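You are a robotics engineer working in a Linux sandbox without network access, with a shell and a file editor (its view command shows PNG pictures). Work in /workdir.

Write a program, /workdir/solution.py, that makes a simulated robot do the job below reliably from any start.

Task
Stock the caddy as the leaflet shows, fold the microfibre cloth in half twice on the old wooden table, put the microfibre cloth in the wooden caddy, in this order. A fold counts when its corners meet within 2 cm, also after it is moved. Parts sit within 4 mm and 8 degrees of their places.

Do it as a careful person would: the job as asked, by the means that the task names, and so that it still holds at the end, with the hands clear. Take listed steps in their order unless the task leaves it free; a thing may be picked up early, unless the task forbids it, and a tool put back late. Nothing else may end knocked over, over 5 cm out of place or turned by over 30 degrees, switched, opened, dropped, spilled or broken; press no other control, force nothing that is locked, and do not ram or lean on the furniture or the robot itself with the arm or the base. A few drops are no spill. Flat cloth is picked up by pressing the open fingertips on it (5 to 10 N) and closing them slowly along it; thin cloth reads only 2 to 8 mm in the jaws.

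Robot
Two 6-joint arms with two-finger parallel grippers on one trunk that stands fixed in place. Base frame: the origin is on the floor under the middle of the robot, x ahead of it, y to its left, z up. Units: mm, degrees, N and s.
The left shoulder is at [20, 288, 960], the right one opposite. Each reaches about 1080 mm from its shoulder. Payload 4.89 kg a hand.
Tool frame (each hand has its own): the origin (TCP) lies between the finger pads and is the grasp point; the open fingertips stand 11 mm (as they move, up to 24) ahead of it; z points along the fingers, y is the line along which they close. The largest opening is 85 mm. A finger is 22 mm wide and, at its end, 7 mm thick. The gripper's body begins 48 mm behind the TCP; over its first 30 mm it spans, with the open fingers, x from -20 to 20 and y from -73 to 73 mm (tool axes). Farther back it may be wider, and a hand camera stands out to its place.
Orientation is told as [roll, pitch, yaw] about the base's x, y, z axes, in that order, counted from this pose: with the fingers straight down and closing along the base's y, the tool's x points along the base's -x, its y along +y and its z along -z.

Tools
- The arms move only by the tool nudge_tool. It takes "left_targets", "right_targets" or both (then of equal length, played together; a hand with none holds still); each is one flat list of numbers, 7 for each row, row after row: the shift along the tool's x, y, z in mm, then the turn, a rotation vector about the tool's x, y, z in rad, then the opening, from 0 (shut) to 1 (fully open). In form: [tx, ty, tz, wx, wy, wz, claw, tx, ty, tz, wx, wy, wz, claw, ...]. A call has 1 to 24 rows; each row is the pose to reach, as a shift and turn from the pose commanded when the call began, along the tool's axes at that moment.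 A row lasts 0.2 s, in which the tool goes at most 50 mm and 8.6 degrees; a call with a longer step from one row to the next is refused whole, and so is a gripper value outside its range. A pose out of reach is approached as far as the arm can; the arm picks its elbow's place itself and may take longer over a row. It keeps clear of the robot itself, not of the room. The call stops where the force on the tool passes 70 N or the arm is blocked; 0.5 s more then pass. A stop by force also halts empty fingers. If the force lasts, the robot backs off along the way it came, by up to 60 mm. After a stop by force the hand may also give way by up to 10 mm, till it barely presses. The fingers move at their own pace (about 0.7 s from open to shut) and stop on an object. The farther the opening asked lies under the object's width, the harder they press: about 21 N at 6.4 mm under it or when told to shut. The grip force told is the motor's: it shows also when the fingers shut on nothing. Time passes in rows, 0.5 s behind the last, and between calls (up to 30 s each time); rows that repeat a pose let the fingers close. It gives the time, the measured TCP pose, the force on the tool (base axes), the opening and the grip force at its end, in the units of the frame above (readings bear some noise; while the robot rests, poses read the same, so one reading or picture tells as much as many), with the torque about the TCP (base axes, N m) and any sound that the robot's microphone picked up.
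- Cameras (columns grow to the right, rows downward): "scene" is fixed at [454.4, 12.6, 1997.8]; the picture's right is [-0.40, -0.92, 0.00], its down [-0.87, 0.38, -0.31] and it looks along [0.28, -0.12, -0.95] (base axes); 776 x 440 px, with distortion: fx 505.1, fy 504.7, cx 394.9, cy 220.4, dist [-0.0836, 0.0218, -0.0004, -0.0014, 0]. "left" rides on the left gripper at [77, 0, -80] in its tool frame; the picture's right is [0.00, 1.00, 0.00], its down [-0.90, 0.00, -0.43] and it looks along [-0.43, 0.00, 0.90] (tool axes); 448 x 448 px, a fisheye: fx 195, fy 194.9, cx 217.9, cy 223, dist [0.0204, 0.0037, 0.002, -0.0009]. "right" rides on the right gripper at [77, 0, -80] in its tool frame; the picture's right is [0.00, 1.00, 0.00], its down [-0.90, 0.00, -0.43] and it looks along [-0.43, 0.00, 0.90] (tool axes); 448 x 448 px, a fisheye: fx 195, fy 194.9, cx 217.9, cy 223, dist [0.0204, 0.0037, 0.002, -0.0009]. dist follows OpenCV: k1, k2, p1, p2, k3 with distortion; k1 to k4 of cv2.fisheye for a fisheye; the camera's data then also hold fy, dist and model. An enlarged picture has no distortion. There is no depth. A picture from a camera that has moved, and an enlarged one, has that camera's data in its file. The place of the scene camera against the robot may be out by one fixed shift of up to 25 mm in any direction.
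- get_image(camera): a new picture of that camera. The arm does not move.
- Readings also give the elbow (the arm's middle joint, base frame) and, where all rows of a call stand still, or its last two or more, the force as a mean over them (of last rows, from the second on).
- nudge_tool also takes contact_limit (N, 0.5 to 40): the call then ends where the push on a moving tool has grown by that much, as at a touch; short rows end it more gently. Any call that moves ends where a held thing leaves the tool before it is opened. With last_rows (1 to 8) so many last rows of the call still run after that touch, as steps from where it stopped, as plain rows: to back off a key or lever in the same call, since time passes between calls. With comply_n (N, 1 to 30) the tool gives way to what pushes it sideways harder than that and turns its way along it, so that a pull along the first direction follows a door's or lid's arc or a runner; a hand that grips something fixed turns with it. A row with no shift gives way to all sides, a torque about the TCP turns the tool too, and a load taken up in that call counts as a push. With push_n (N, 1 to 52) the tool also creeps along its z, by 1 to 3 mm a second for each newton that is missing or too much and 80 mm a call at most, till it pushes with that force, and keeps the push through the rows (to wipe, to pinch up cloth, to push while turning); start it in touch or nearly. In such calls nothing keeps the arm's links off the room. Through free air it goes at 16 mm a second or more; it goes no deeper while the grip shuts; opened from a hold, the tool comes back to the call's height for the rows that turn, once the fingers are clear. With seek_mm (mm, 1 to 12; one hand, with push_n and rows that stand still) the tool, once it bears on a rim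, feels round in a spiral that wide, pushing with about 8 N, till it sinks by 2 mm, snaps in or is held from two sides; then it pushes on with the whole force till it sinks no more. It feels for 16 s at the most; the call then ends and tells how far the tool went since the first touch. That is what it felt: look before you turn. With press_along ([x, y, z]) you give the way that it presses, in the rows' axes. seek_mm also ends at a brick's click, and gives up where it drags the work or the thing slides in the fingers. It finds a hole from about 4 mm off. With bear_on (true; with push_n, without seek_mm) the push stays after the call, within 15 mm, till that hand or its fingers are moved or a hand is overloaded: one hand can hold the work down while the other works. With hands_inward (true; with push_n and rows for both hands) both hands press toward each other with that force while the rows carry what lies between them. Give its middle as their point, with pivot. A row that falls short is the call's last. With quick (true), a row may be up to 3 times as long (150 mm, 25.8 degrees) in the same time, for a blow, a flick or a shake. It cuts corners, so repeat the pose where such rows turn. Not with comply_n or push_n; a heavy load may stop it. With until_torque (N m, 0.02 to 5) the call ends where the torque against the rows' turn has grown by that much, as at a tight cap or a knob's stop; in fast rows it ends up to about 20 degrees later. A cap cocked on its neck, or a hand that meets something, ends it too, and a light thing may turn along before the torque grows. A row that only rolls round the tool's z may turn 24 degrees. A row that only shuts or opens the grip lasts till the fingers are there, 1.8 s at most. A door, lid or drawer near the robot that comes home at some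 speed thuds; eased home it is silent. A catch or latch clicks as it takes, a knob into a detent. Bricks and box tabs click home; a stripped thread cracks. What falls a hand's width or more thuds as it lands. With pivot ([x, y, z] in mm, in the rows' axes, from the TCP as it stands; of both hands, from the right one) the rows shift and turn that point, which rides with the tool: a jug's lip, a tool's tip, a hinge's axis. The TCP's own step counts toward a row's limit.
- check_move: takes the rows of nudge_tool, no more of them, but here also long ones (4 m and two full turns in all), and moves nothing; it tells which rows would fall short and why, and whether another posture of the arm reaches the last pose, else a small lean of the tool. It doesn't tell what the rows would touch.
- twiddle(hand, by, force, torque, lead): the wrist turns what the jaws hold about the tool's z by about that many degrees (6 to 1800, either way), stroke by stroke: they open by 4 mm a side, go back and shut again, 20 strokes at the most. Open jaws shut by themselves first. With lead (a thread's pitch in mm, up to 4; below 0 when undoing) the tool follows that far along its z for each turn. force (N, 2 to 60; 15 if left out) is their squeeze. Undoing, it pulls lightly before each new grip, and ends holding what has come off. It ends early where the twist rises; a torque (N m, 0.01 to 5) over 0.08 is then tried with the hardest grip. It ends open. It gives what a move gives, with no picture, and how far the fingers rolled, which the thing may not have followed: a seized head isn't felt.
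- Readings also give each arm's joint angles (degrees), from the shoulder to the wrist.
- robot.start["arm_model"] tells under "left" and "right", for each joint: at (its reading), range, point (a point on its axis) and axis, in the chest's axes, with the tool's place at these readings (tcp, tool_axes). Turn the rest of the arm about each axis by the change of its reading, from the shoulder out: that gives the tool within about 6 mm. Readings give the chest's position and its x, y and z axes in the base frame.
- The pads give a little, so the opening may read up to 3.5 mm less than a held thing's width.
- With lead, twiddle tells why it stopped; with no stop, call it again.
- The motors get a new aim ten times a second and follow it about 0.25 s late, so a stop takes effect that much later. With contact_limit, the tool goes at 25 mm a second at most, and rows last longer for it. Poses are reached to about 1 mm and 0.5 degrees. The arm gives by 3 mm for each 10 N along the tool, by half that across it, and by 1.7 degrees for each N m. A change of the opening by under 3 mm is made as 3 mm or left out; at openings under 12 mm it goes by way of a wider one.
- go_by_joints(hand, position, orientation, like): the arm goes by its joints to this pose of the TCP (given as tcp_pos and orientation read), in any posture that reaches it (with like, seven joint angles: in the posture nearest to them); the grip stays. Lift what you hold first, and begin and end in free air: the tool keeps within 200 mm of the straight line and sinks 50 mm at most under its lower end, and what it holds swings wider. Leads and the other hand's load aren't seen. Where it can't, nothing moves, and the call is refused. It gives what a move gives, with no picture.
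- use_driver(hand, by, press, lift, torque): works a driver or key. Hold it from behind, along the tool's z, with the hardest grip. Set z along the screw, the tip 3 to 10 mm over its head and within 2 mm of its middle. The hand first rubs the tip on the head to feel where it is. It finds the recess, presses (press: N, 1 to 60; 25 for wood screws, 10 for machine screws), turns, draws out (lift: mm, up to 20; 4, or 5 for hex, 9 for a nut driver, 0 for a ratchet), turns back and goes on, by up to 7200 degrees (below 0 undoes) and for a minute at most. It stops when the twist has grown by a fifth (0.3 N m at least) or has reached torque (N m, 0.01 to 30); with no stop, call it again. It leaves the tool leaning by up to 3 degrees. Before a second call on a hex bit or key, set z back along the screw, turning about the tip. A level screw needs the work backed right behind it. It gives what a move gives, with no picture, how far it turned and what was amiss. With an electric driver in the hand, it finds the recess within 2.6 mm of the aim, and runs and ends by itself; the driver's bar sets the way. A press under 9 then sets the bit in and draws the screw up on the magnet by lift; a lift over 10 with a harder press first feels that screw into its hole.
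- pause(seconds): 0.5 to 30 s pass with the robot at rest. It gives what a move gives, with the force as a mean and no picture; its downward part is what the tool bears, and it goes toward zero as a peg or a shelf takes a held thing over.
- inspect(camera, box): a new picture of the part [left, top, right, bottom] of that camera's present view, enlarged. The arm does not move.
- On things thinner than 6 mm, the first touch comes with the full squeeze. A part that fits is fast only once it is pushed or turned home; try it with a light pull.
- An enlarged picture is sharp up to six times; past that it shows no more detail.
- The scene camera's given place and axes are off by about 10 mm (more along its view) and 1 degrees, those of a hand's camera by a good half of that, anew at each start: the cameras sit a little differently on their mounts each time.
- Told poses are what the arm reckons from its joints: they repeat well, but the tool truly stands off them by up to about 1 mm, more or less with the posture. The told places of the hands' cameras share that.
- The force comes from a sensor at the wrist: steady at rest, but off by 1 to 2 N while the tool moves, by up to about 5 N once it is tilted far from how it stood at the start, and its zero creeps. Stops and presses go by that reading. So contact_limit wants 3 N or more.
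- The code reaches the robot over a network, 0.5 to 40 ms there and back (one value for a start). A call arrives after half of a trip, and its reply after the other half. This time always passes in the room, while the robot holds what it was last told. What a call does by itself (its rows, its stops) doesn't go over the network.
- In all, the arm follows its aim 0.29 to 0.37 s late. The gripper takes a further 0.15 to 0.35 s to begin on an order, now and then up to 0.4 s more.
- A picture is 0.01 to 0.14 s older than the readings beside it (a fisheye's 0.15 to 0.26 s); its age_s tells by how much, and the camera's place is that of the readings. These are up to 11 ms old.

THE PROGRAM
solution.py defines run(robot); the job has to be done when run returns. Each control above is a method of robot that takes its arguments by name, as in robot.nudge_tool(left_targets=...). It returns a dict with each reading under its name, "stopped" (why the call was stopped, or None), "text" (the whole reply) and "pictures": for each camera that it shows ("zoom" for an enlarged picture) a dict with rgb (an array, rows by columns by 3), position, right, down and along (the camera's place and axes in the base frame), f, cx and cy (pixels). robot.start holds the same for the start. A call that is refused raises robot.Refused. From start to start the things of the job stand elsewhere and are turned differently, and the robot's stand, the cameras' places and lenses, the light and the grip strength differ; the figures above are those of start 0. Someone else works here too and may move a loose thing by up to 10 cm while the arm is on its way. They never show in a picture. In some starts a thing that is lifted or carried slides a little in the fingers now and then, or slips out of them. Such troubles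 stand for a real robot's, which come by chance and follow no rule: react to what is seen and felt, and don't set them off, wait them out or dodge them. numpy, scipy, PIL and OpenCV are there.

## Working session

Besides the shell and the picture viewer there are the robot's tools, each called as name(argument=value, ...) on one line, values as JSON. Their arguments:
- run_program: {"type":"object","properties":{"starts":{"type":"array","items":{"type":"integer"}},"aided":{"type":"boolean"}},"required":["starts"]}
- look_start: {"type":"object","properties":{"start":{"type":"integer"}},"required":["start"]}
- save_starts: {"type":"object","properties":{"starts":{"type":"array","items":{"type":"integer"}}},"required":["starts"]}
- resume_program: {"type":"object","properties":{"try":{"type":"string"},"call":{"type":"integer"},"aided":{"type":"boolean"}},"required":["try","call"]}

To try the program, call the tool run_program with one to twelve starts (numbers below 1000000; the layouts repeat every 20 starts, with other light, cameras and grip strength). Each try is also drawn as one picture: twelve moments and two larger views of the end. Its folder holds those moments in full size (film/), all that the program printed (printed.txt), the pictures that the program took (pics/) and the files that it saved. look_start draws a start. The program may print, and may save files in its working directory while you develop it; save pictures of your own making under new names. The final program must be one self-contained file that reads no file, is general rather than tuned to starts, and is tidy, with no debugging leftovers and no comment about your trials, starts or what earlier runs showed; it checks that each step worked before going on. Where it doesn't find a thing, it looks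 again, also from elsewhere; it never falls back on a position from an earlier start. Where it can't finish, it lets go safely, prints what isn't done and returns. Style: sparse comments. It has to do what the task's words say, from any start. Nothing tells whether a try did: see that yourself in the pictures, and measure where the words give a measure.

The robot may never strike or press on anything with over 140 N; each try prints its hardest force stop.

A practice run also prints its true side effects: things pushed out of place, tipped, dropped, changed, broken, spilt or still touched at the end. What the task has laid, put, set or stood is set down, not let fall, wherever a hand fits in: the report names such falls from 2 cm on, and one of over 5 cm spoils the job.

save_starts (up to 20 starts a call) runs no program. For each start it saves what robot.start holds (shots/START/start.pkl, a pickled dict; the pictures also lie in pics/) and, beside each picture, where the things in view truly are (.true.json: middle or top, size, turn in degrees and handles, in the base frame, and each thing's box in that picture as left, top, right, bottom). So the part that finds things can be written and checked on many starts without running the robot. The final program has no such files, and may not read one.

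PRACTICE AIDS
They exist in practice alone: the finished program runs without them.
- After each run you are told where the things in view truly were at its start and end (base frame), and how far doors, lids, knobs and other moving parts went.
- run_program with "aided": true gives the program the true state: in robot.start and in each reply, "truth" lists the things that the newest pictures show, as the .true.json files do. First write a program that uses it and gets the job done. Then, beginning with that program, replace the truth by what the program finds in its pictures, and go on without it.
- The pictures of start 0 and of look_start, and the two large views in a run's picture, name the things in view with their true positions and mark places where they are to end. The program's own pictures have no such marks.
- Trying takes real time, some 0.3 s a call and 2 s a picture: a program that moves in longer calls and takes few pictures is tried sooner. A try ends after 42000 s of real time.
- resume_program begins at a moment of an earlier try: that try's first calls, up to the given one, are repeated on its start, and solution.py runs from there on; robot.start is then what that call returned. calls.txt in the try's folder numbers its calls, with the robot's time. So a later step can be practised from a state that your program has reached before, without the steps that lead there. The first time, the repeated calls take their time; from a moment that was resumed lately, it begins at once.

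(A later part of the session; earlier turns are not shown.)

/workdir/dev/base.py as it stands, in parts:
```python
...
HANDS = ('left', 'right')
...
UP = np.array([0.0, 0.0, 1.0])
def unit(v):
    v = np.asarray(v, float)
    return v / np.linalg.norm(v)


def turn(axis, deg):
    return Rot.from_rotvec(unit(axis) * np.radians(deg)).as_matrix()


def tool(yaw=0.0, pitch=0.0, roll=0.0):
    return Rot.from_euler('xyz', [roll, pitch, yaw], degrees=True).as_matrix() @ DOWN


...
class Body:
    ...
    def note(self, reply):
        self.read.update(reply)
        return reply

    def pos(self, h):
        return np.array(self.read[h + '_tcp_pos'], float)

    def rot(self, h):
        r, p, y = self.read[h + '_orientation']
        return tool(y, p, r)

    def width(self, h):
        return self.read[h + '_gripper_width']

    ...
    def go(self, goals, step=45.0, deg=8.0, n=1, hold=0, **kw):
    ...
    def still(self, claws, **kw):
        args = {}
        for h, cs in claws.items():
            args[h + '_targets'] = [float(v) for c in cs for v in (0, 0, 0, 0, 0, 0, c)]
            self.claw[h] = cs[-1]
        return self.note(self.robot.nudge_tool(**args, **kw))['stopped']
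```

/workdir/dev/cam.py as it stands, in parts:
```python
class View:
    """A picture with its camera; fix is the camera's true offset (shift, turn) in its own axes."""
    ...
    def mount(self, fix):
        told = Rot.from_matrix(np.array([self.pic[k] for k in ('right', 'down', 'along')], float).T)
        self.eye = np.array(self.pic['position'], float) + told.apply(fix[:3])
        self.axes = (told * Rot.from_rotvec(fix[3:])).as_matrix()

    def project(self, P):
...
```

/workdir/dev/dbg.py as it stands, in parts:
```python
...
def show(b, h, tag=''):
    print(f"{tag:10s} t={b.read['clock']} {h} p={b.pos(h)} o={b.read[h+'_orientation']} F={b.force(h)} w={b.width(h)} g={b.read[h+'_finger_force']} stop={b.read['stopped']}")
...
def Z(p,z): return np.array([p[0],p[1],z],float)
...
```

run_program(starts=[0,1,2,3], aided=true)

```text
start 0: the program ran to its end; ended at 42 s after 47 calls; force stops 0; side effects: none; picture: runs/014_start0/film.png
truly, at the start (base frame, mm): wooden caddy middle [730.0, -178.0, 765.0], turned -90.0 degrees; orange screw jar middle [574.0, -337.0, 780.0], turned 13.0 degrees; green grease tub middle [591.0, -418.0, 776.0], turned -176.0 degrees; blue cleaner can middle [662.0, -322.0, 806.0], turned -71.0 degrees; yellow oil bottle middle [955.0, -360.0, 801.0], turned -166.0 degrees; small black torch middle [817.0, -436.0, 809.0], turned 41.0 degrees; red round brush middle [727.0, -393.0, 803.0], turned -77.0 degrees; microfibre cloth middle [700.0, 125.0, 753.0], its own corners [[553.0, 310.0, 754.0], [519.0, -11.0, 753.0], [839.0, -53.0, 754.0], [874.0, 269.0, 753.0]], 100% lying open; old wooden table top [890.0, 150.0, 750.0], turned -90.0 degrees; wooden caddy top [676.0, -177.0, 756.0], turned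 -90.0 degrees
truly, at the end (base frame, mm): wooden caddy middle [730.0, -178.0, 765.0], turned -90.0 degrees; orange screw jar middle [574.0, -337.0, 780.0], turned 13.0 degrees; green grease tub middle [591.0, -418.0, 776.0], turned -176.0 degrees; blue cleaner can middle [662.0, -322.0, 806.0], turned -71.0 degrees; yellow oil bottle middle [955.0, -360.0, 801.0], turned -166.0 degrees; small black torch middle [817.0, -436.0, 809.0], turned 41.0 degrees; red round brush middle [727.0, -393.0, 803.0], turned -77.0 degrees; microfibre cloth middle [700.0, 125.0, 753.0], its own corners [[553.0, 310.0, 754.0], [519.0, -11.0, 753.0], [839.0, -53.0, 754.0], [874.0, 269.0, 753.0]], 100% lying open; old wooden table top [890.0, 150.0, 750.0], turned -90.0 degrees; wooden caddy top [676.0, -177.0, 756.0], turned -90.0 degrees; vice jaw middle [490.0, 630.0, 820.0], slid to 0.0 (shut 0.0, open 80.0); vice screw bar middle [415.0, 630.0, 796.0], turned to 0.0 degrees (shut 0.0, open 200.0)
truly, parts that move: vice jaw slides from 0 (shut) to 80 (open) mm: 0 at the start, 0 to 0 on the way, 0 at the end; vice screw bar turns from 0 (shut) to 200 (open) degrees: 0 at the start, 0 to 0 on the way, 0 at the end

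start 1: the program ran to its end; ended at 42 s after 47 calls; force stops 0; side effects: none; picture: runs/014_start1/film.png
truly, at the start (base frame, mm): wooden caddy middle [698.0, -45.0, 765.0], turned -90.0 degrees; orange screw jar middle [534.0, -260.0, 780.0], turned -48.0 degrees; green grease tub middle [734.0, -195.0, 776.0], turned 138.0 degrees; blue cleaner can middle [920.0, -193.0, 806.0], turned 117.0 degrees; yellow oil bottle middle [842.0, -247.0, 801.0], turned -49.0 degrees; small black torch middle [916.0, -115.0, 809.0], turned 91.0 degrees; red round brush middle [605.0, -225.0, 803.0], turned -70.0 degrees; microfibre cloth middle [760.0, 253.0, 753.0], its own corners [[575.0, 400.0, 754.0], [613.0, 79.0, 753.0], [934.0, 111.0, 754.0], [896.0, 432.0, 753.0]], 100% lying open; old wooden table top [890.0, 300.0, 750.0], turned -90.0 degrees; wooden caddy top [643.0, -45.0, 756.0], turned -90.0 degrees
truly, at the end (base frame, mm): wooden caddy middle [698.0, -45.0, 765.0], turned -90.0 degrees; orange screw jar middle [534.0, -260.0, 780.0], turned -48.0 degrees; green grease tub middle [734.0, -195.0, 776.0], turned 138.0 degrees; blue cleaner can middle [920.0, -193.0, 806.0], turned 117.0 degrees; yellow oil bottle middle [842.0, -247.0, 801.0], turned -49.0 degrees; small black torch middle [916.0, -115.0, 809.0], turned 91.0 degrees; red round brush middle [605.0, -225.0, 803.0], turned -70.0 degrees; microfibre cloth middle [760.0, 253.0, 753.0], its own corners [[575.0, 400.0, 754.0], [613.0, 79.0, 753.0], [934.0, 111.0, 754.0], [896.0, 432.0, 753.0]], 100% lying open; old wooden table top [890.0, 300.0, 750.0], turned -90.0 degrees; wooden caddy top [643.0, -45.0, 756.0], turned -90.0 degrees; vice jaw middle [490.0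, 780.0, 820.0], slid to 0.0 (shut 0.0, open 80.0); vice screw bar middle [415.0, 780.0, 796.0], turned to 0.0 degrees (shut 0.0, open 200.0)
truly, parts that move: vice jaw slides from 0 (shut) to 80 (open) mm: 0 at the start, 0 to 0 on the way, 0 at the end; vice screw bar turns from 0 (shut) to 200 (open) degrees: 0 at the start, 0 to 0 on the way, 0 at the end

start 2: the program ran to its end; ended at 45 s after 48 calls; force stops 0; side effects: none; picture: runs/014_start2/film.png
truly, at the start (base frame, mm): wooden caddy middle [631.0, -246.0, 765.0], turned -91.0 degrees; orange screw jar middle [488.0, -464.0, 780.0], turned 3.0 degrees; green grease tub middle [612.0, -403.0, 776.0], turned -90.0 degrees; blue cleaner can middle [855.0, -442.0, 806.0], turned 109.0 degrees; yellow oil bottle middle [487.0, -388.0, 801.0], turned 18.0 degrees; small black torch middle [702.0, -410.0, 809.0], turned 39.0 degrees; red round brush middle [553.0, -385.0, 803.0], turned -89.0 degrees; microfibre cloth middle [661.0, 97.0, 753.0], its own corners [[479.0, 248.0, 754.0], [510.0, -73.0, 753.0], [832.0, -49.0, 754.0], [801.0, 273.0, 753.0]], 100% lying open; old wooden table top [840.0, 100.0, 750.0], turned -90.0 degrees; wooden caddy top [576.0, -245.0, 756.0], turned -91.0 degrees; leaflet middle [1005.0, -156.0, 883.0], turned -101.0 degrees
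truly, at the end (base frame, mm): wooden caddy middle [631.0, -246.0, 765.0], turned -91.0 degrees; orange screw jar middle [488.0, -464.0, 780.0], turned 3.0 degrees; green grease tub middle [612.0, -403.0, 776.0], turned -90.0 degrees; blue cleaner can middle [855.0, -442.0, 806.0], turned 109.0 degrees; yellow oil bottle middle [487.0, -388.0, 801.0], turned 18.0 degrees; small black torch middle [702.0, -410.0, 809.0], turned 39.0 degrees; red round brush middle [553.0, -385.0, 803.0], turned -89.0 degrees; microfibre cloth middle [661.0, 97.0, 753.0], its own corners [[479.0, 248.0, 754.0], [510.0, -73.0, 753.0], [832.0, -49.0, 754.0], [801.0, 273.0, 753.0]], 100% lying open; old wooden table top [840.0, 100.0, 750.0], turned -90.0 degrees; wooden caddy top [576.0, -245.0, 756.0], turned -91.0 degrees; vice jaw middle [440.0, 580.0, 820.0], slid to 0.0 (shut 0.0, open 80.0); leaflet middle [1005.0, -156.0, 883.0], turned -101.0 degrees
truly, parts that move: vice jaw slides from 0 (shut) to 80 (open) mm: 0 at the start, 0 to 0 on the way, 0 at the end; vice screw bar turns from 0 (shut) to 200 (open) degrees: 0 at the start, 0 to 0 on the way, 0 at the end

start 3: the program ran to its end; ended at 45 s after 48 calls; force stops 0; side effects: none; picture: runs/014_start3/film.png
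truly, at the start (base frame, mm): wooden caddy middle [668.0, -184.0, 765.0], turned -92.0 degrees; orange screw jar middle [842.0, -378.0, 780.0], turned -126.0 degrees; green grease tub middle [531.0, -407.0, 776.0], turned -71.0 degrees; blue cleaner can middle [654.0, -363.0, 806.0], turned -85.0 degrees; yellow oil bottle middle [725.0, -339.0, 801.0], turned 103.0 degrees; small black torch middle [462.0, -405.0, 809.0], turned -10.0 degrees; red round brush middle [686.0, -415.0, 803.0], turned -128.0 degrees; microfibre cloth middle [697.0, 112.0, 753.0], its own corners [[503.0, 248.0, 754.0], [561.0, -70.0, 753.0], [879.0, -19.0, 754.0], [822.0, 299.0, 753.0]], 100% lying open; old wooden table top [840.0, 150.0, 750.0], turned -90.0 degrees; wooden caddy top [614.0, -182.0, 756.0], turned -92.0 degrees
truly, at the end (base frame, mm): wooden caddy middle [668.0, -184.0, 765.0], turned -92.0 degrees; orange screw jar middle [842.0, -378.0, 780.0], turned -126.0 degrees; green grease tub middle [531.0, -407.0, 776.0], turned -71.0 degrees; blue cleaner can middle [654.0, -363.0, 806.0], turned -85.0 degrees; yellow oil bottle middle [725.0, -339.0, 801.0], turned 103.0 degrees; small black torch middle [462.0, -405.0, 809.0], turned -10.0 degrees; red round brush middle [686.0, -415.0, 803.0], turned -128.0 degrees; microfibre cloth middle [697.0, 112.0, 753.0], its own corners [[503.0, 248.0, 754.0], [561.0, -70.0, 753.0], [879.0, -19.0, 754.0], [822.0, 299.0, 753.0]], 100% lying open; old wooden table top [840.0, 150.0, 750.0], turned -90.0 degrees; wooden caddy top [614.0, -182.0, 756.0], turned -92.0 degrees; vice jaw middle [440.0, 630.0, 820.0], slid to 0.0 (shut 0.0, open 80.0); vice screw bar middle [365.0, 630.0, 796.0], turned to 0.0 degrees (shut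 0.0, open 200.0); leaflet middle [1000.0, -1.0, 883.0], turned -100.0 degrees; tumbler middle [750.0, 500.0, 796.0], turned -90.0 degrees
truly, parts that move: vice jaw slides from 0 (shut) to 80 (open) mm: 0 at the start, 0 to 0 on the way, 0 at the end; vice screw bar turns from 0 (shut) to 200 (open) degrees: 0 at the start, 0 to 0 on the way, 0 at the end
```

```bash
cd /workdir && cat runs/014_start0/printed.txt; cat > dev/logm.py <<'EOF'
import pickle,sys,numpy as np,cv2
run=sys.argv[1]; cols=int(sys.argv[2]); w=int(sys.argv[3]); pat=sys.argv[4] if len(sys.argv)>4 else ''
ims=[]
for r in run.split(','):
    L,T=pickle.load(open(f'runs/{r}/log.pkl','rb'))
    for i,e in enumerate(L):
        if pat and not any(e['tag'].startswith(p) for p in pat.split(',')): continue
        im=cv2.resize(e['pic']['rgb'],(w,w),interpolation=cv2.INTER_AREA)[...,::-1].copy()
        cv2.putText(im,f"{i} {e['tag'][:14]} f{e['pic']['f']:.0f}",(3,14),0,.45,(0,255,255),1); ims.append(im)
while len(ims)%cols: ims.append(ims[0]*0)
cv2.imwrite('pics/m.png',np.vstack([np.hstack(ims[i:i+cols]) for i in range(0,len(ims),cols)]))
EOF
python dev/logm.py 014_start0 5 360 survey,calib,cloth,leaf
```

```text
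(no output)
```

View /workdir/pics/m.png

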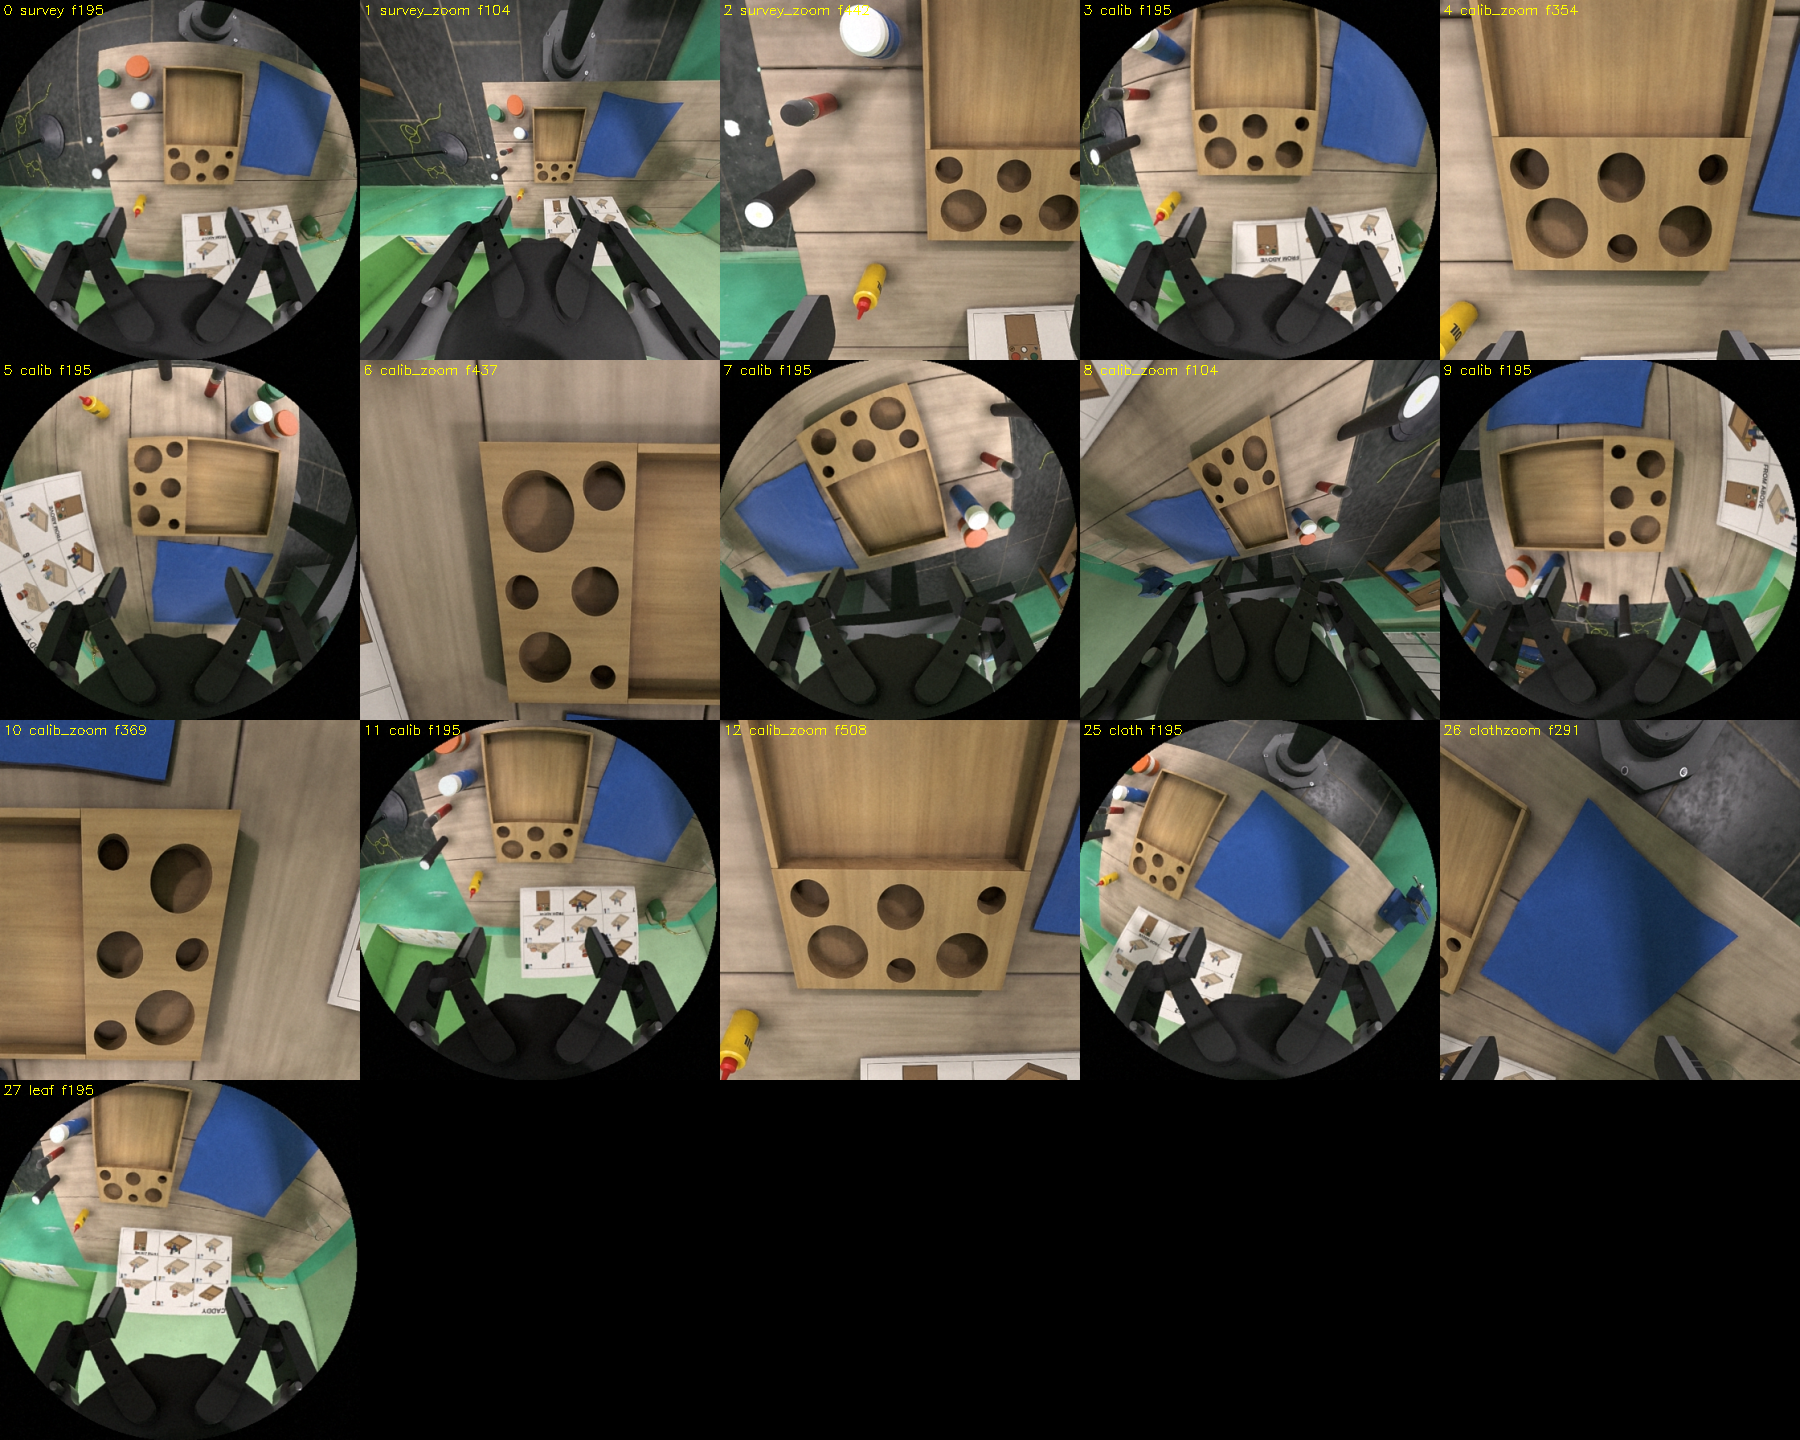

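```bash
cd /workdir && python dev/logm.py 014_start0,014_start1,014_start2,014_start3 6 300 itemzoom
```

```text
(no output)
```

View /workdir/pics/m.png

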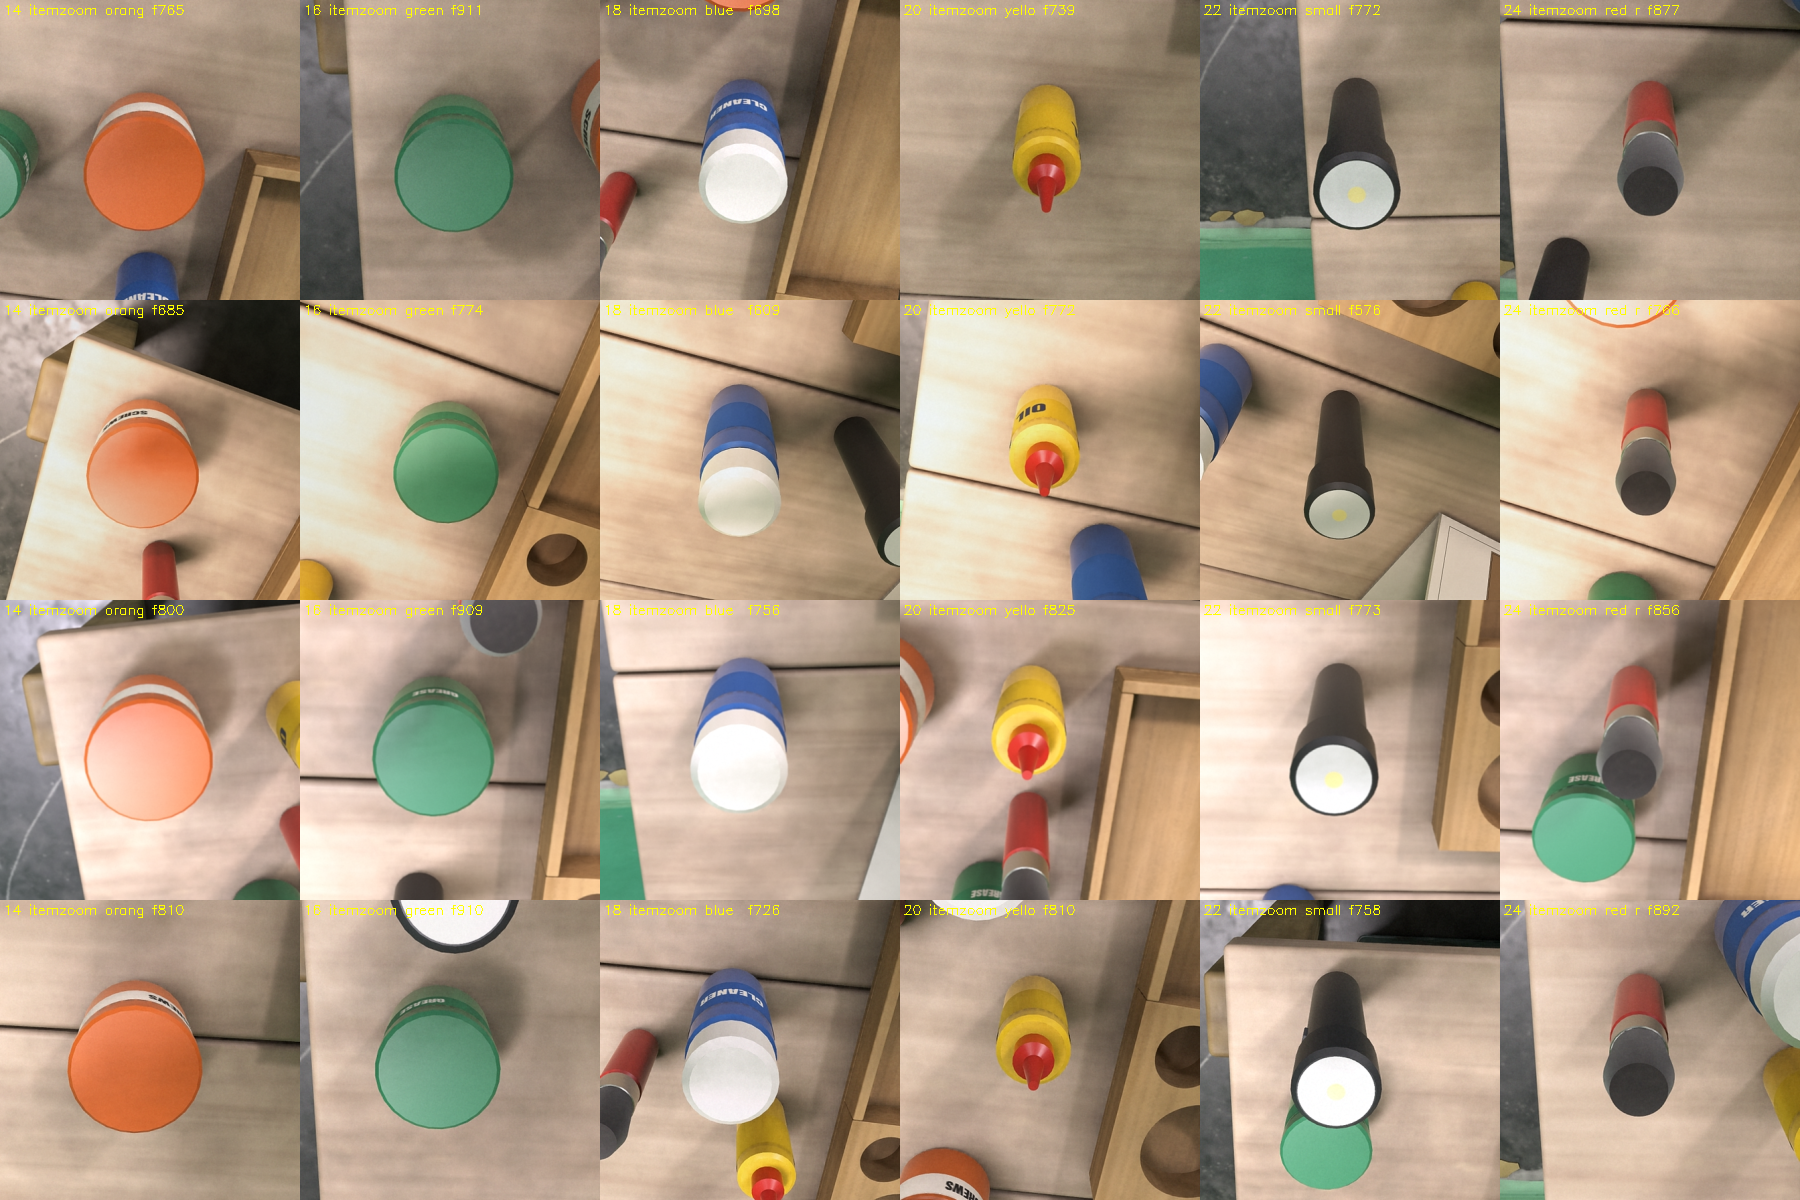

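```bash
cd /workdir && cat > dev/lib.py <<'EOF'
import sys,pickle,os
for f in ['base','cam']+os.environ.get('PARTS','').split():
    exec(open(f'/workdir/dev/{f}.py').read())
np.set_printoptions(precision=2, suppress=True, linewidth=200)
def load(r): return pickle.load(open(f'/workdir/runs/{r}/log.pkl','rb'))
def sheet(ims,cols,name='pics/m.png'):
    h=max(i.shape[0] for i in ims); w=max(i.shape[1] for i in ims)
    ims=[np.pad(i,((0,h-i.shape[0]),(0,w-i.shape[1]),(0,0))) for i in ims]
    while len(ims)%cols: ims.append(ims[0]*0)
    cv2.imwrite(name,np.vstack([np.hstack(ims[i:i+cols]) for i in range(0,len(ims),cols)])[...,::-1])
EOF
cat > /tmp/a.py <<'EOF'
exec(open('dev/lib.py').read())
L,T=load('014_start0')
C=np.array(T['wooden caddy',False]['centre'])
ims=[]
for i in (4,6):
    v=View(L[i]['pic'])
    xs=np.arange(20,180,.25); ys=np.arange(-120,120,.25)
    X,Y=np.meshgrid(xs,ys)
    uv=v.project(np.dstack([X+C[0],Y+C[1],X*0+780])).astype('f')
    im=cv2.remap(v.rgb,uv[...,0],uv[...,1],cv2.INTER_LINEAR)
    for x in range(20,180,20): cv2.line(im,(int((x-20)*4),0),(int((x-20)*4),960),(0,255,255),1); cv2.putText(im,str(x),(int((x-20)*4),12),0,.5,(255,255,255))
    for y in range(-120,120,20): cv2.line(im,(0,int((y+120)*4)),(640,int((y+120)*4)),(0,255,255),1); cv2.putText(im,str(y),(0,int((y+120)*4)),0,.5,(255,255,255))
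    ims.append(im)
sheet(ims,2)
EOF
python /tmp/a.py
```

```text
(no output)
```

View /workdir/pics/m.png

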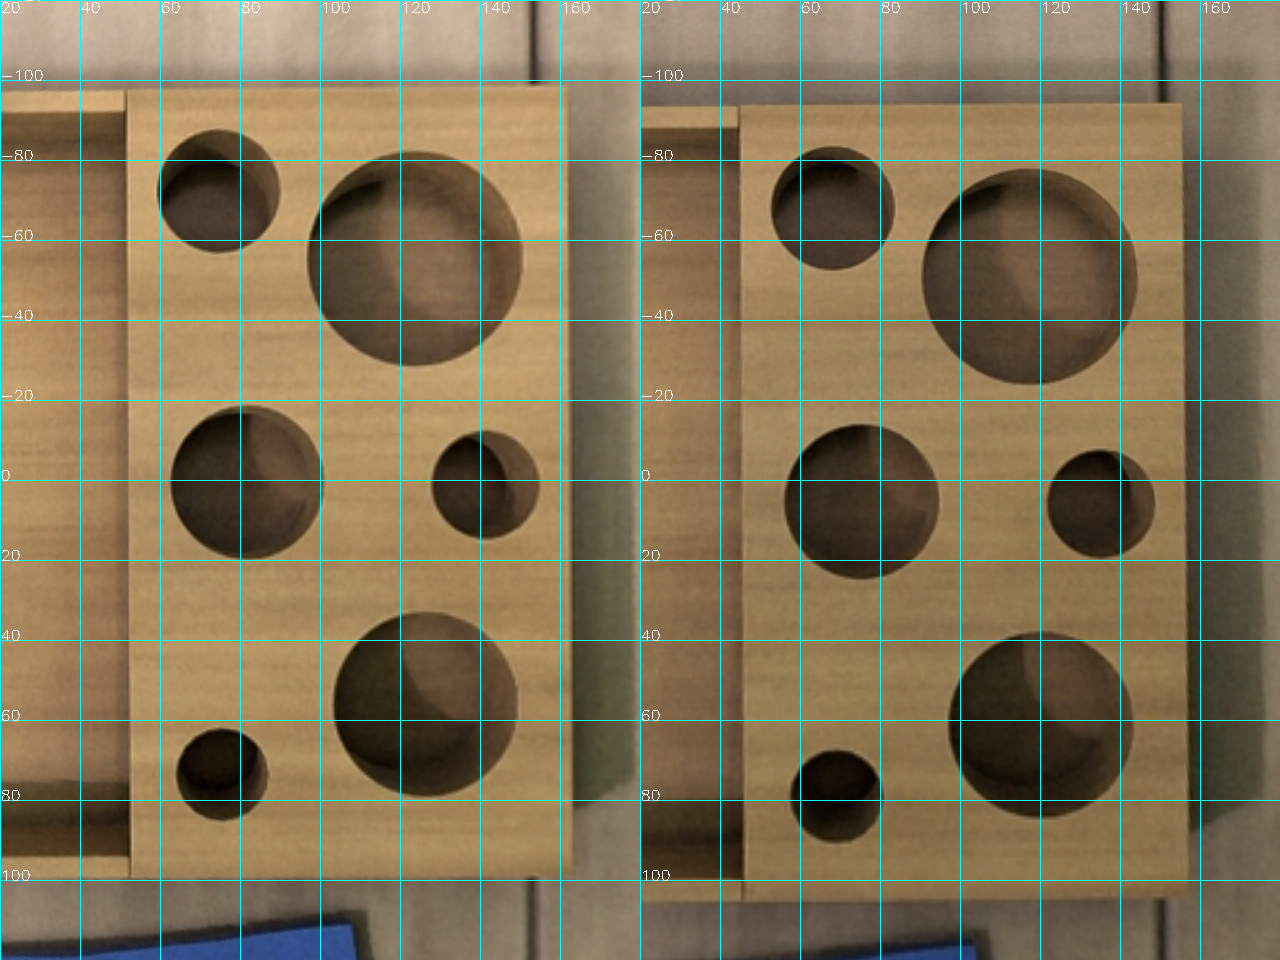

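```bash
cd /workdir && cat > /tmp/ba.py <<'EOF'
exec(open('dev/lib.py').read())
from scipy.optimize import least_squares
from scipy.ndimage import map_coordinates, gaussian_filter1d
H0=np.array([[119.9,-58.4,28],[122.5,57.5,24],[76.2,0,20],[68.7,-75.9,16],[138.2,0,14],[69.7,75.7,12]])
E0=np.array([160,103,45,97.])
def model(H,E):
    P=[];N=[]
    for x,y,r in H:
        a=np.linspace(0,2*np.pi,40,endpoint=False); n=np.c_[np.cos(a),np.sin(a)]
        P.append([x,y]+r*n); N.append(n)
    t=np.linspace(-1,1,30)
    P.append(np.c_[t*0+E[0],t*95]); N.append(np.c_[t*0+1,t*0])
    P.append(np.c_[t*0+E[2],t*90]); N.append(np.c_[t*0+1,t*0])
    for s in(-1,1):
        P.append(np.c_[100+t*55,t*0+s*E[1]]); N.append(np.c_[t*0,t*0+1])
        P.append(np.c_[t*35,t*0+s*E[3]]); N.append(np.c_[t*0,t*0+1])
    return np.vstack(P),np.vstack(N)
def world(P,N,q):
    R=turn(UP,q[3])[:,:2]; return P@R.T+q[:3],N@R.T
def normals(v,P,N):
    T=np.cross(UP,N); t=v.project(P+T*.5)-v.project(P-T*.5); t/=np.linalg.norm(t,axis=1)[:,None]
    return v.project(P),np.c_[t[:,1],-t[:,0]]
def search(v,uv,n,rng):
    s=np.arange(-rng-2,rng+2.01,.5); t=np.c_[-n[:,1],n[:,0]]
    im=np.sqrt(v.rgb.astype('f'))
    pr=0
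    for k in(-1,0,1):
        q=(uv[:,None]+n[:,None]*s[None,:,None]+t[:,None]*k).astype('f')
        pr=pr+cv2.remap(im,q[...,0],q[...,1],cv2.INTER_CUBIC,borderMode=cv2.BORDER_REPLICATE)/3
    g=np.linalg.norm(gaussian_filter1d(pr,1.5,axis=1,order=1),axis=2)
    i=np.argmax((g*np.exp(-.5*(s/rng)**2))[:,4:-4],1)+4; r=np.arange(len(i))
    a,b,c=g[r,i-1],g[r,i],g[r,i+1]
    off=s[i]+.5*np.clip(.5*(a-c)/np.minimum(a-2*b+c,-1e-6),-1,1)
    ok=(uv>5).all(1)&(uv<442).all(1)&(b>.05)
    return uv+n*off[:,None],ok
def fit1(v,q):
    P,N=model(H0,E0)
    # coarse
    im=cv2.GaussianBlur(np.sqrt(v.rgb.astype('f')).mean(2),(0,0),2); gx=cv2.Sobel(im,-1,1,0); gy=cv2.Sobel(im,-1,0,1)
    best=(-1,)
    for dz in(-15,-8,0,8,15):
      for dx in range(-20,21,2):
        for dy in range(-20,21,2):
            qq=q+[dx,dy,dz,0]; uv,n=normals(v,*world(P[:240:2],N[:240:2],qq)); u=np.clip(uv.round().astype(int),0,447)
            sc=np.abs((gx[u[:,1],u[:,0]]*n[:,0]+gy[u[:,1],u[:,0]]*n[:,1]).sum())
            if sc>best[0]: best=sc,qq
    q=best[1]; fix=np.zeros(6)
    for rng in(6,4,2.5,2):
        uv,n=normals(v,*world(P,N,q)); m,ok=search(v,uv,n,rng)
        def res(f): v.mount(f); return ((v.project(world(P,N,q)[0])-m)*n).sum(1)[ok]
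        fix=least_squares(res,fix,loss='cauchy',f_scale=.7,x_scale=[1,1,1,.003,.003,.003]).x; r=res(fix)
    return m,n,ok,r
D=[]
for run in ['014_start%d'%i for i in range(4)]:
    L,T=load(run); c=T['wooden caddy',False]; q0=np.array([*c['centre'][:2],780,c['yaw']+90.])
    obs=[]
    for e in L:
        if e['tag']=='calib_zoom' and e['pic']['f']>200:
            v=View(e['pic']); m,n,ok,r=fit1(v,q0); obs.append((v,m,n,ok)); print(run,v.f,ok.sum(),np.median(abs(r)))
    D.append((obs,q0))
pickle.dump([([(v.pic,m,n,ok) for v,m,n,ok in obs],q0) for obs,q0 in D],open('/tmp/D.pkl','wb'))
for obs,q0 in D:
    def res(x):
        P,N=model(x[10:28].reshape(6,3),x[28:32]); W=world(P,N,x[6:10])[0]; out=[]
        for v,m,n,ok in obs: v.mount(x[:6]); out.append(((v.project(W)-m)*n).sum(1)[ok])
        return np.r_[np.concatenate(out),(x[28]-160)*100,(x[29]-103)*100]
    x0=np.r_[np.zeros(6),q0,H0.ravel(),E0]
    x=least_squares(res,x0,loss='cauchy',f_scale=.7,x_scale='jac').x
    print('fix',x[:3],np.degrees(x[3:6]),'dq',x[6:10]-q0,'med',np.median(abs(res(x))));print(x[10:28],x[28:])
EOF
python /tmp/ba.py
```

```text
014_start0 [353.5 353.5] 419 0.2312535633663794
014_start0 [437. 437.] 410 0.23697591258361111
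014_start0 [368.9 368.9] 409 0.24250376609465887
014_start0 [507.7 507.7] 420 0.18635413202780787
014_start1 [352.3 352.3] 414 0.26509460912646754
014_start1 [436.2 436.2] 406 0.21413007722946248
014_start1 [363.5 363.5] 409 0.2413075457237593
014_start1 [510.3 510.3] 420 0.19330299127377604
014_start2 [349.6 349.6] 411 0.2321576524646709
014_start2 [437.6 437.6] 412 0.23150581222747807
014_start2 [360.1 360.1] 402 0.23671792329810742
014_start2 [509.2 509.2] 417 0.197310516576063
014_start3 [351.7 351.7] 412 0.2894289565605803
014_start3 [447.5 447.5] 409 0.2562469779149737
014_start3 [355.7 355.7] 404 0.28205882063916454
014_start3 [506.6 506.6] 418 0.20533697144240157
fix [  1.38  -0.64 -11.83] [ 0.13 -0.67  0.75] dq [ 0.42  1.98 -0.29 -1.35] med 0.14762156684155847
[120.1  -58.03  27.96 122.15  58.06  23.92  76.12   0.    19.95  69.12 -76.08  15.96 138.15   1.04  13.93  69.12  76.16  11.81] [160.   103.    45.12  97.14]
fix [-0. -0. -0.] [ 0. -0. -0.] dq [0. 0. 0. 0.] med 3.9449578401621244
[119.9 -58.4  28.  122.5  57.5  24.   76.2   0.   20.   68.7 -75.9  16.  138.2   0.   14.   69.7  75.7  12. ] [160.   103.    47.61  99.36]
fix [0. 0. 0.] [-0.  0.  0.] dq [-0. -0.  0. -0.] med 6.6908505368154465
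[119.9 -58.4  28.  122.5  57.5  24.   76.2  -0.   20.   68.7 -75.9  16.  138.2  -0.   14.   69.7  75.7  12. ] [160.   103.    40.71  97.  ]
fix [ 0.25  1.22 -1.8 ] [ 0.19  0.38 -0.11] dq [ 0.28 -1.32  1.12 -0.45] med 0.06918117636974902
[120.   -58.08  28.06 122.01  58.08  24.04  75.94   0.01  20.02  68.94 -76.09  16.04 138.04   1.    14.02  68.89  76.13  11.93] [160.   103.    44.97  97.18]
```

```bash
cd /workdir
cat > dev/geo.py <<'EOF'

def tips(width):
    """How far the fingertips stand ahead of the TCP."""
    return float(np.interp(width, [0, 21, 42, 64, 85], [24, 24, 22.1, 17.7, 10.7]))


def hand_boxes(width):
    w, t = width / 2, tips(width)
    return np.array([[[-12, w, t - 38], [12, w + 8, t]],
                     [[-12, -w - 8, t - 38], [12, -w, t]],
                     [[-20, w + 1, -48], [20, w + 29, t - 36]],
                     [[-20, -w - 29, -48], [20, -w - 1, t - 36]],
                     [[-20, -73, -78], [20, 73, -48]],
                     [[-38, -65, -110], [38, 65, -78]],
                     [[-54, -45, -290], [45, 45, -78]],
                     [[38, -26, -120], [102, 26, -58]]], float)


def clearance(p, R, width, points):
    """Least distance of the hand from the points and from the table top."""
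    boxes = hand_boxes(width)
    mid, half = boxes.mean(1), (boxes[:, 1] - boxes[:, 0]) / 2
    low = (p[2] + mid @ R[2] - half @ np.abs(R[2])).min() - TABLE
    q = (points - p) @ R
    q = q[(np.abs(q[:, 0] - 24) < 120) & (np.abs(q[:, 1]) < 115) & (q[:, 2] < 65)]
    if not len(q):
        return min(40.0, low + 8)
    d = np.abs(q[:, None] - mid) - half
    gap = np.linalg.norm(np.maximum(d, 0), axis=2) + np.minimum(d.max(2), 0)
    return min(40.0, gap.min(), low + 8)


def posture(hand, p, R):
    """The arm's spare reach, its wrist roll and its wrist bend (degrees) at a pose of the TCP."""
    side = 1 if hand == 'left' else -1
    w = p - 242 * R[:, 2] - [60, 420 * side, 960]
    flat = np.hypot(w[0], w[1])
    if flat < 250:
        return -100.0, 0.0, 90.0
    a = np.arctan2(w[1], w[0]) + side * np.arcsin(134 / flat)
    across = np.array([-np.sin(a), np.cos(a), 0])
    link = unit(np.cross(R[:, 2], across))
    spare = 817 - np.linalg.norm(w + side * 134 * across - 100 * link)
    roll = np.degrees(np.arctan2(link @ R[:, 1], -link @ R[:, 0]))
    return spare, roll, np.degrees(np.arccos(R[:, 2] @ across))


def reachable(hand, p, R, spare=6):
    left, roll, bend = posture(hand, p, R)
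    return left > spare and abs(roll) < 168 and 30 < bend < 150
EOF
cat > /tmp/a.py <<'EOF'
import os; os.environ['PARTS']='geo'
exec(open('dev/lib.py').read())
for s in range(6):
    d=pickle.load(open(f'shots/{s}/start.pkl','rb'))
    for h in HANDS:
        r,p,y=d[h+'_orientation']; j=d[h+'_joint angles']
        print(h,d[h+'_tcp_pos'],d[h+'_orientation'],np.array(posture(h,np.array(d[h+'_tcp_pos']),tool(y,p,r))),j, 817-np.sqrt(425**2+392**2+2*425*392*np.cos(np.radians(j[3]))))
EOF
python /tmp/a.py
```

```text
left [584.3, 123.0, 1033.3] [0.0, 0.0, 0.0] [236.43 -16.68  90.  ] [16.7, 14.6, 0.0, 89.5, 104.2, 90.0, 16.7] 236.31361163872782
right [583.8, -436.3, 997.8] [0.1, 0.1, -0.1] [322.91 -16.53  89.93] [-16.6, 5.7, 0.0, 105.7, 111.3, 89.9, -16.5] 322.90999665967513
left [661.0, 265.3, 1021.6] [0.0, -0.1, 0.0] [227.4   -1.97  90.  ] [1.9, 17.4, 0.0, 87.7, 105.2, 90.0, 1.9] 227.3722248131039
right [587.8, -186.7, 1058.9] [-0.1, 0.0, 0.0] [243.25  10.46  90.1 ] [10.5, 10.5, 0.0, 90.8, 101.3, 90.1, 10.5] 242.8599460837131
left [645.1, 45.6, 992.4] [0.0, 0.0, 0.0] [173.93 -21.49  90.  ] [21.5, 28.4, 0.0, 76.2, 104.7, 90.0, 21.5] 173.75172128859674
right [472.8, -404.7, 1041.2] [0.0, 0.1, 0.0] [381.85 -16.79  90.03] [-16.8, -12.2, 0.0, 115.8, 103.5, 90.1, -16.8] 381.94828159270475
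left [548.6, 116.0, 1056.5] [0.1, 0.0, -0.1] [245.95 -18.36  89.91] [18.4, 10.3, 0.0, 91.5, 101.7, 90.1, 18.3] 246.41535174540775
right [640.1, -464.2, 1088.4] [0.0, 0.0, -0.1] [221.62 -17.57  90.  ] [-17.6, 10.4, 0.0, 86.6, 97.0, 90.0, -17.6] 221.97908971573906
left [630.1, 195.7, 1092.5] [0.0, 0.0, 0.0] [194.06  -8.84  90.  ] [8.8, 14.6, 0.0, 80.7, 95.4, 90.0, 8.8] 193.99486904870525
right [657.9, -352.3, 1031.1] [-0.2, -0.1, 0.0] [238.76  -6.33  90.19] [-6.3, 14.6, 0.0, 89.9, 104.6, 90.2, -6.3] 238.31999912601327
left [623.4, 96.4, 1039.5] [0.0, 0.0, -0.1] [192.19 -17.87  90.  ] [17.9, 20.8, 0.0, 80.3, 101.1, 90.0, 17.9] 192.15629052453528
right [651.3, -382.3, 1020.9] [-0.1, -0.1, 0.0] [252.28  -9.39  90.08] [-9.4, 13.7, 0.0, 92.6, 106.4, 90.1, -9.4] 252.04508821027787
```

```bash
cd /workdir && cat > dev/e9.py <<'EOF'
TABLE=750.
LOG=[]
IT=[('orange screw jar',28,61,31,(120,-58)),('green grease tub',24,52,29,(122,58)),('blue cleaner can',19,112,68,(76,0)),
    ('yellow oil bottle',15,102,42,(69,-76)),('small black torch',15.5,118,80,(138,1)),('red round brush',11.5,107,41,(69,76))]
def shot(b,tag,pts=None,hand='right',margin=6):
    if pts is None:
        r=b.robot.get_image(camera=hand); pic=r['pictures'][hand]
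    else:
        v=View(LAST); uv=v.project(np.array(pts,float))
        lo=uv.min(0)-margin; hi=uv.max(0)+margin
        c=(lo+hi)/2; s=max((hi-lo).max()/2,38)
        box=np.clip([c[0]-s,c[1]-s,c[0]+s,c[1]+s],0,447)
        r=b.robot.inspect(camera=hand,box=[float(x) for x in box]); pic=r['pictures']['zoom']
    if pts is None: globals()['LAST']=pic
    LOG.append(dict(tag=tag,pic=pic,p=b.pos('right'),R=b.rot('right'),w=b.width('right'),truth=r['truth']))
    TT.update({(t['name'],'top' in t):t for t in r['truth']})
def cyl(c,r,h):
    a=np.linspace(0,6.283,24,endpoint=False)
    return np.array([[c[0]+r*np.cos(t),c[1]+r*np.sin(t),c[2]+z] for z in np.linspace(h,20,int(h/12)) for t in a])
def swing(b,p,R,claw=None,**kw):
    p0,R0=b.pos('right'),b.rot('right')
    if abs(posture('right',p0,R0)[1]-posture('right',p,R)[1])>150:
        d=(posture('right',p0,R0)[1]+posture('right',p,R)[1])/2-posture('right',p0,R0)[1]
        b.go({'right':((p0+p)/2,turn(UP,-d)@R0,claw)})
    return b.go({'right':(p,R,claw)},**kw)
def run(robot):
    global TT
    b=Body(robot); TT={(t['name'],'top' in t):t for t in robot.start['truth']}
    RL=turn(UP,-80)@tool(0,-65)
    b.go({'left':(np.array([520,150,980.])-RL@[77,0,-80],RL,1),'right':((760,-250,1090),tool(),1)}); shot(b,'survey')
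    for name,r,h,tip,hole in IT:
        def obs(): return np.vstack([cyl(Z(TT[n,False]['centre'],TT[n,False]['foot_top_z'][0]),rr,hh) for n,rr,hh,_,_ in IT if n!=name])
        P=Z(TT[name,False]['centre'],750); O=obs(); w=min(85,2*r+20); best=(-99,)
        zt=tip+tips(2*r)
        for pit in(0,-12,-24,12,24):
            for yaw in range(-180,180,10):
                R=turn(UP,yaw)@tool(0,pit); p=P+[0,0,zt]
                if not(reachable('right',p,R) and reachable('right',Z(p,920),R)): continue
                s=min(clearance(p,R,w,O),15)-abs(pit)*.4-abs(yaw)*.01
                if s>best[0]: best=s,yaw,pit,R
        s,yaw,pit,R=best; print(name,'pick',s,yaw,pit)
        b.go({'right':(Z(b.pos('right'),950),)})
        swing(b,Z(P,920),R,w/85,hold=1); shot(b,'hover '+name)
        P2=Z(TT[name,False]['centre'],750)
        if np.linalg.norm(P2-P)>2: print('MOVED',name,P,P2); P=P2; b.go({'right':(Z(P,920),)})
        b.go({'right':(Z(P,750+h+30),)}); 
        b.go({'right':(Z(P,750+zt),)},contact_limit=4)
        b.still({'right':[0]*4}); show(b,'right','grip'); shot(b,'grip '+name)
        off=b.rot('right').T@(P-b.pos('right')); ax=b.rot('right').T@UP; Rg=b.rot('right')
        b.go({'right':(Z(P,890+zt),)},step=30)
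        swing(b,np.array([560,-60,930+zt]),turn(UP,-yaw)@R,hold=2); show(b,'right','show')
        shot(b,'side0 '+name,hand='left'); Q=np.array([560,-60,930.])
        shot(b,'side '+name,[Q+[sx*30,0,z] for sx in(-1,1) for z in(-5,h+5)],hand='left')
        cad=TT['wooden caddy',False]; cy=cad['yaw']+90
        H=Z(cad['centre'],756)+turn(UP,cy)@[*hole,0]; O=obs(); best=(-99,)
        for dy in range(-180,180,10):
            R=turn(UP,dy-yaw)@Rg; p=H-R@off
            if not(reachable('right',p,R) and reachable('right',p+[0,0,120],R)): continue
            s=min(clearance(p,R,2*r+8,O),15)-abs(dy)*.01
            if s>best[0]: best=s,dy,R,p
        s,dy,R,p=best; print('place',s,dy)
        swing(b,p+[0,0,135],R); b.go({'right':(p+[0,0,31],)},step=30,hold=2); shot(b,'pre '+name)
        shot(b,'prezoom '+name,[H+[sx*(r+8),sy*(r+8),z] for sx in(-1,1) for sy in(-1,1) for z in(24,31+h*.6)])
        print(TT[name,False],H)
        b.go({'right':(p-[0,0,3],)},contact_limit=4); show(b,'right','ins'); print('depth left',b.pos('right')[2]-p[2])
        if b.pos('right')[2]-p[2]>8:
            r_=b.robot.nudge_tool(right_targets=[0,0,0,0,0,0,0]*2,push_n=8,seek_mm=5,press_along=[float(x) for x in R.T@-UP]); b.note(r_); print(r_['text'][:900]); print('depth left',b.pos('right')[2]-p[2])
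        b.still({'right':[(2*r+10)/85]*4})
        b.go({'right':(Z(b.pos('right'),930),)},step=30); shot(b,'done '+name); print(TT[name,False])
    pickle.dump((LOG,TT),open('log.pkl','wb'))
EOF
cat dev/base.py dev/dbg.py dev/cam.py dev/geo.py dev/e9.py > solution.py; python -c "import solution"
```

```text
(no output)
```

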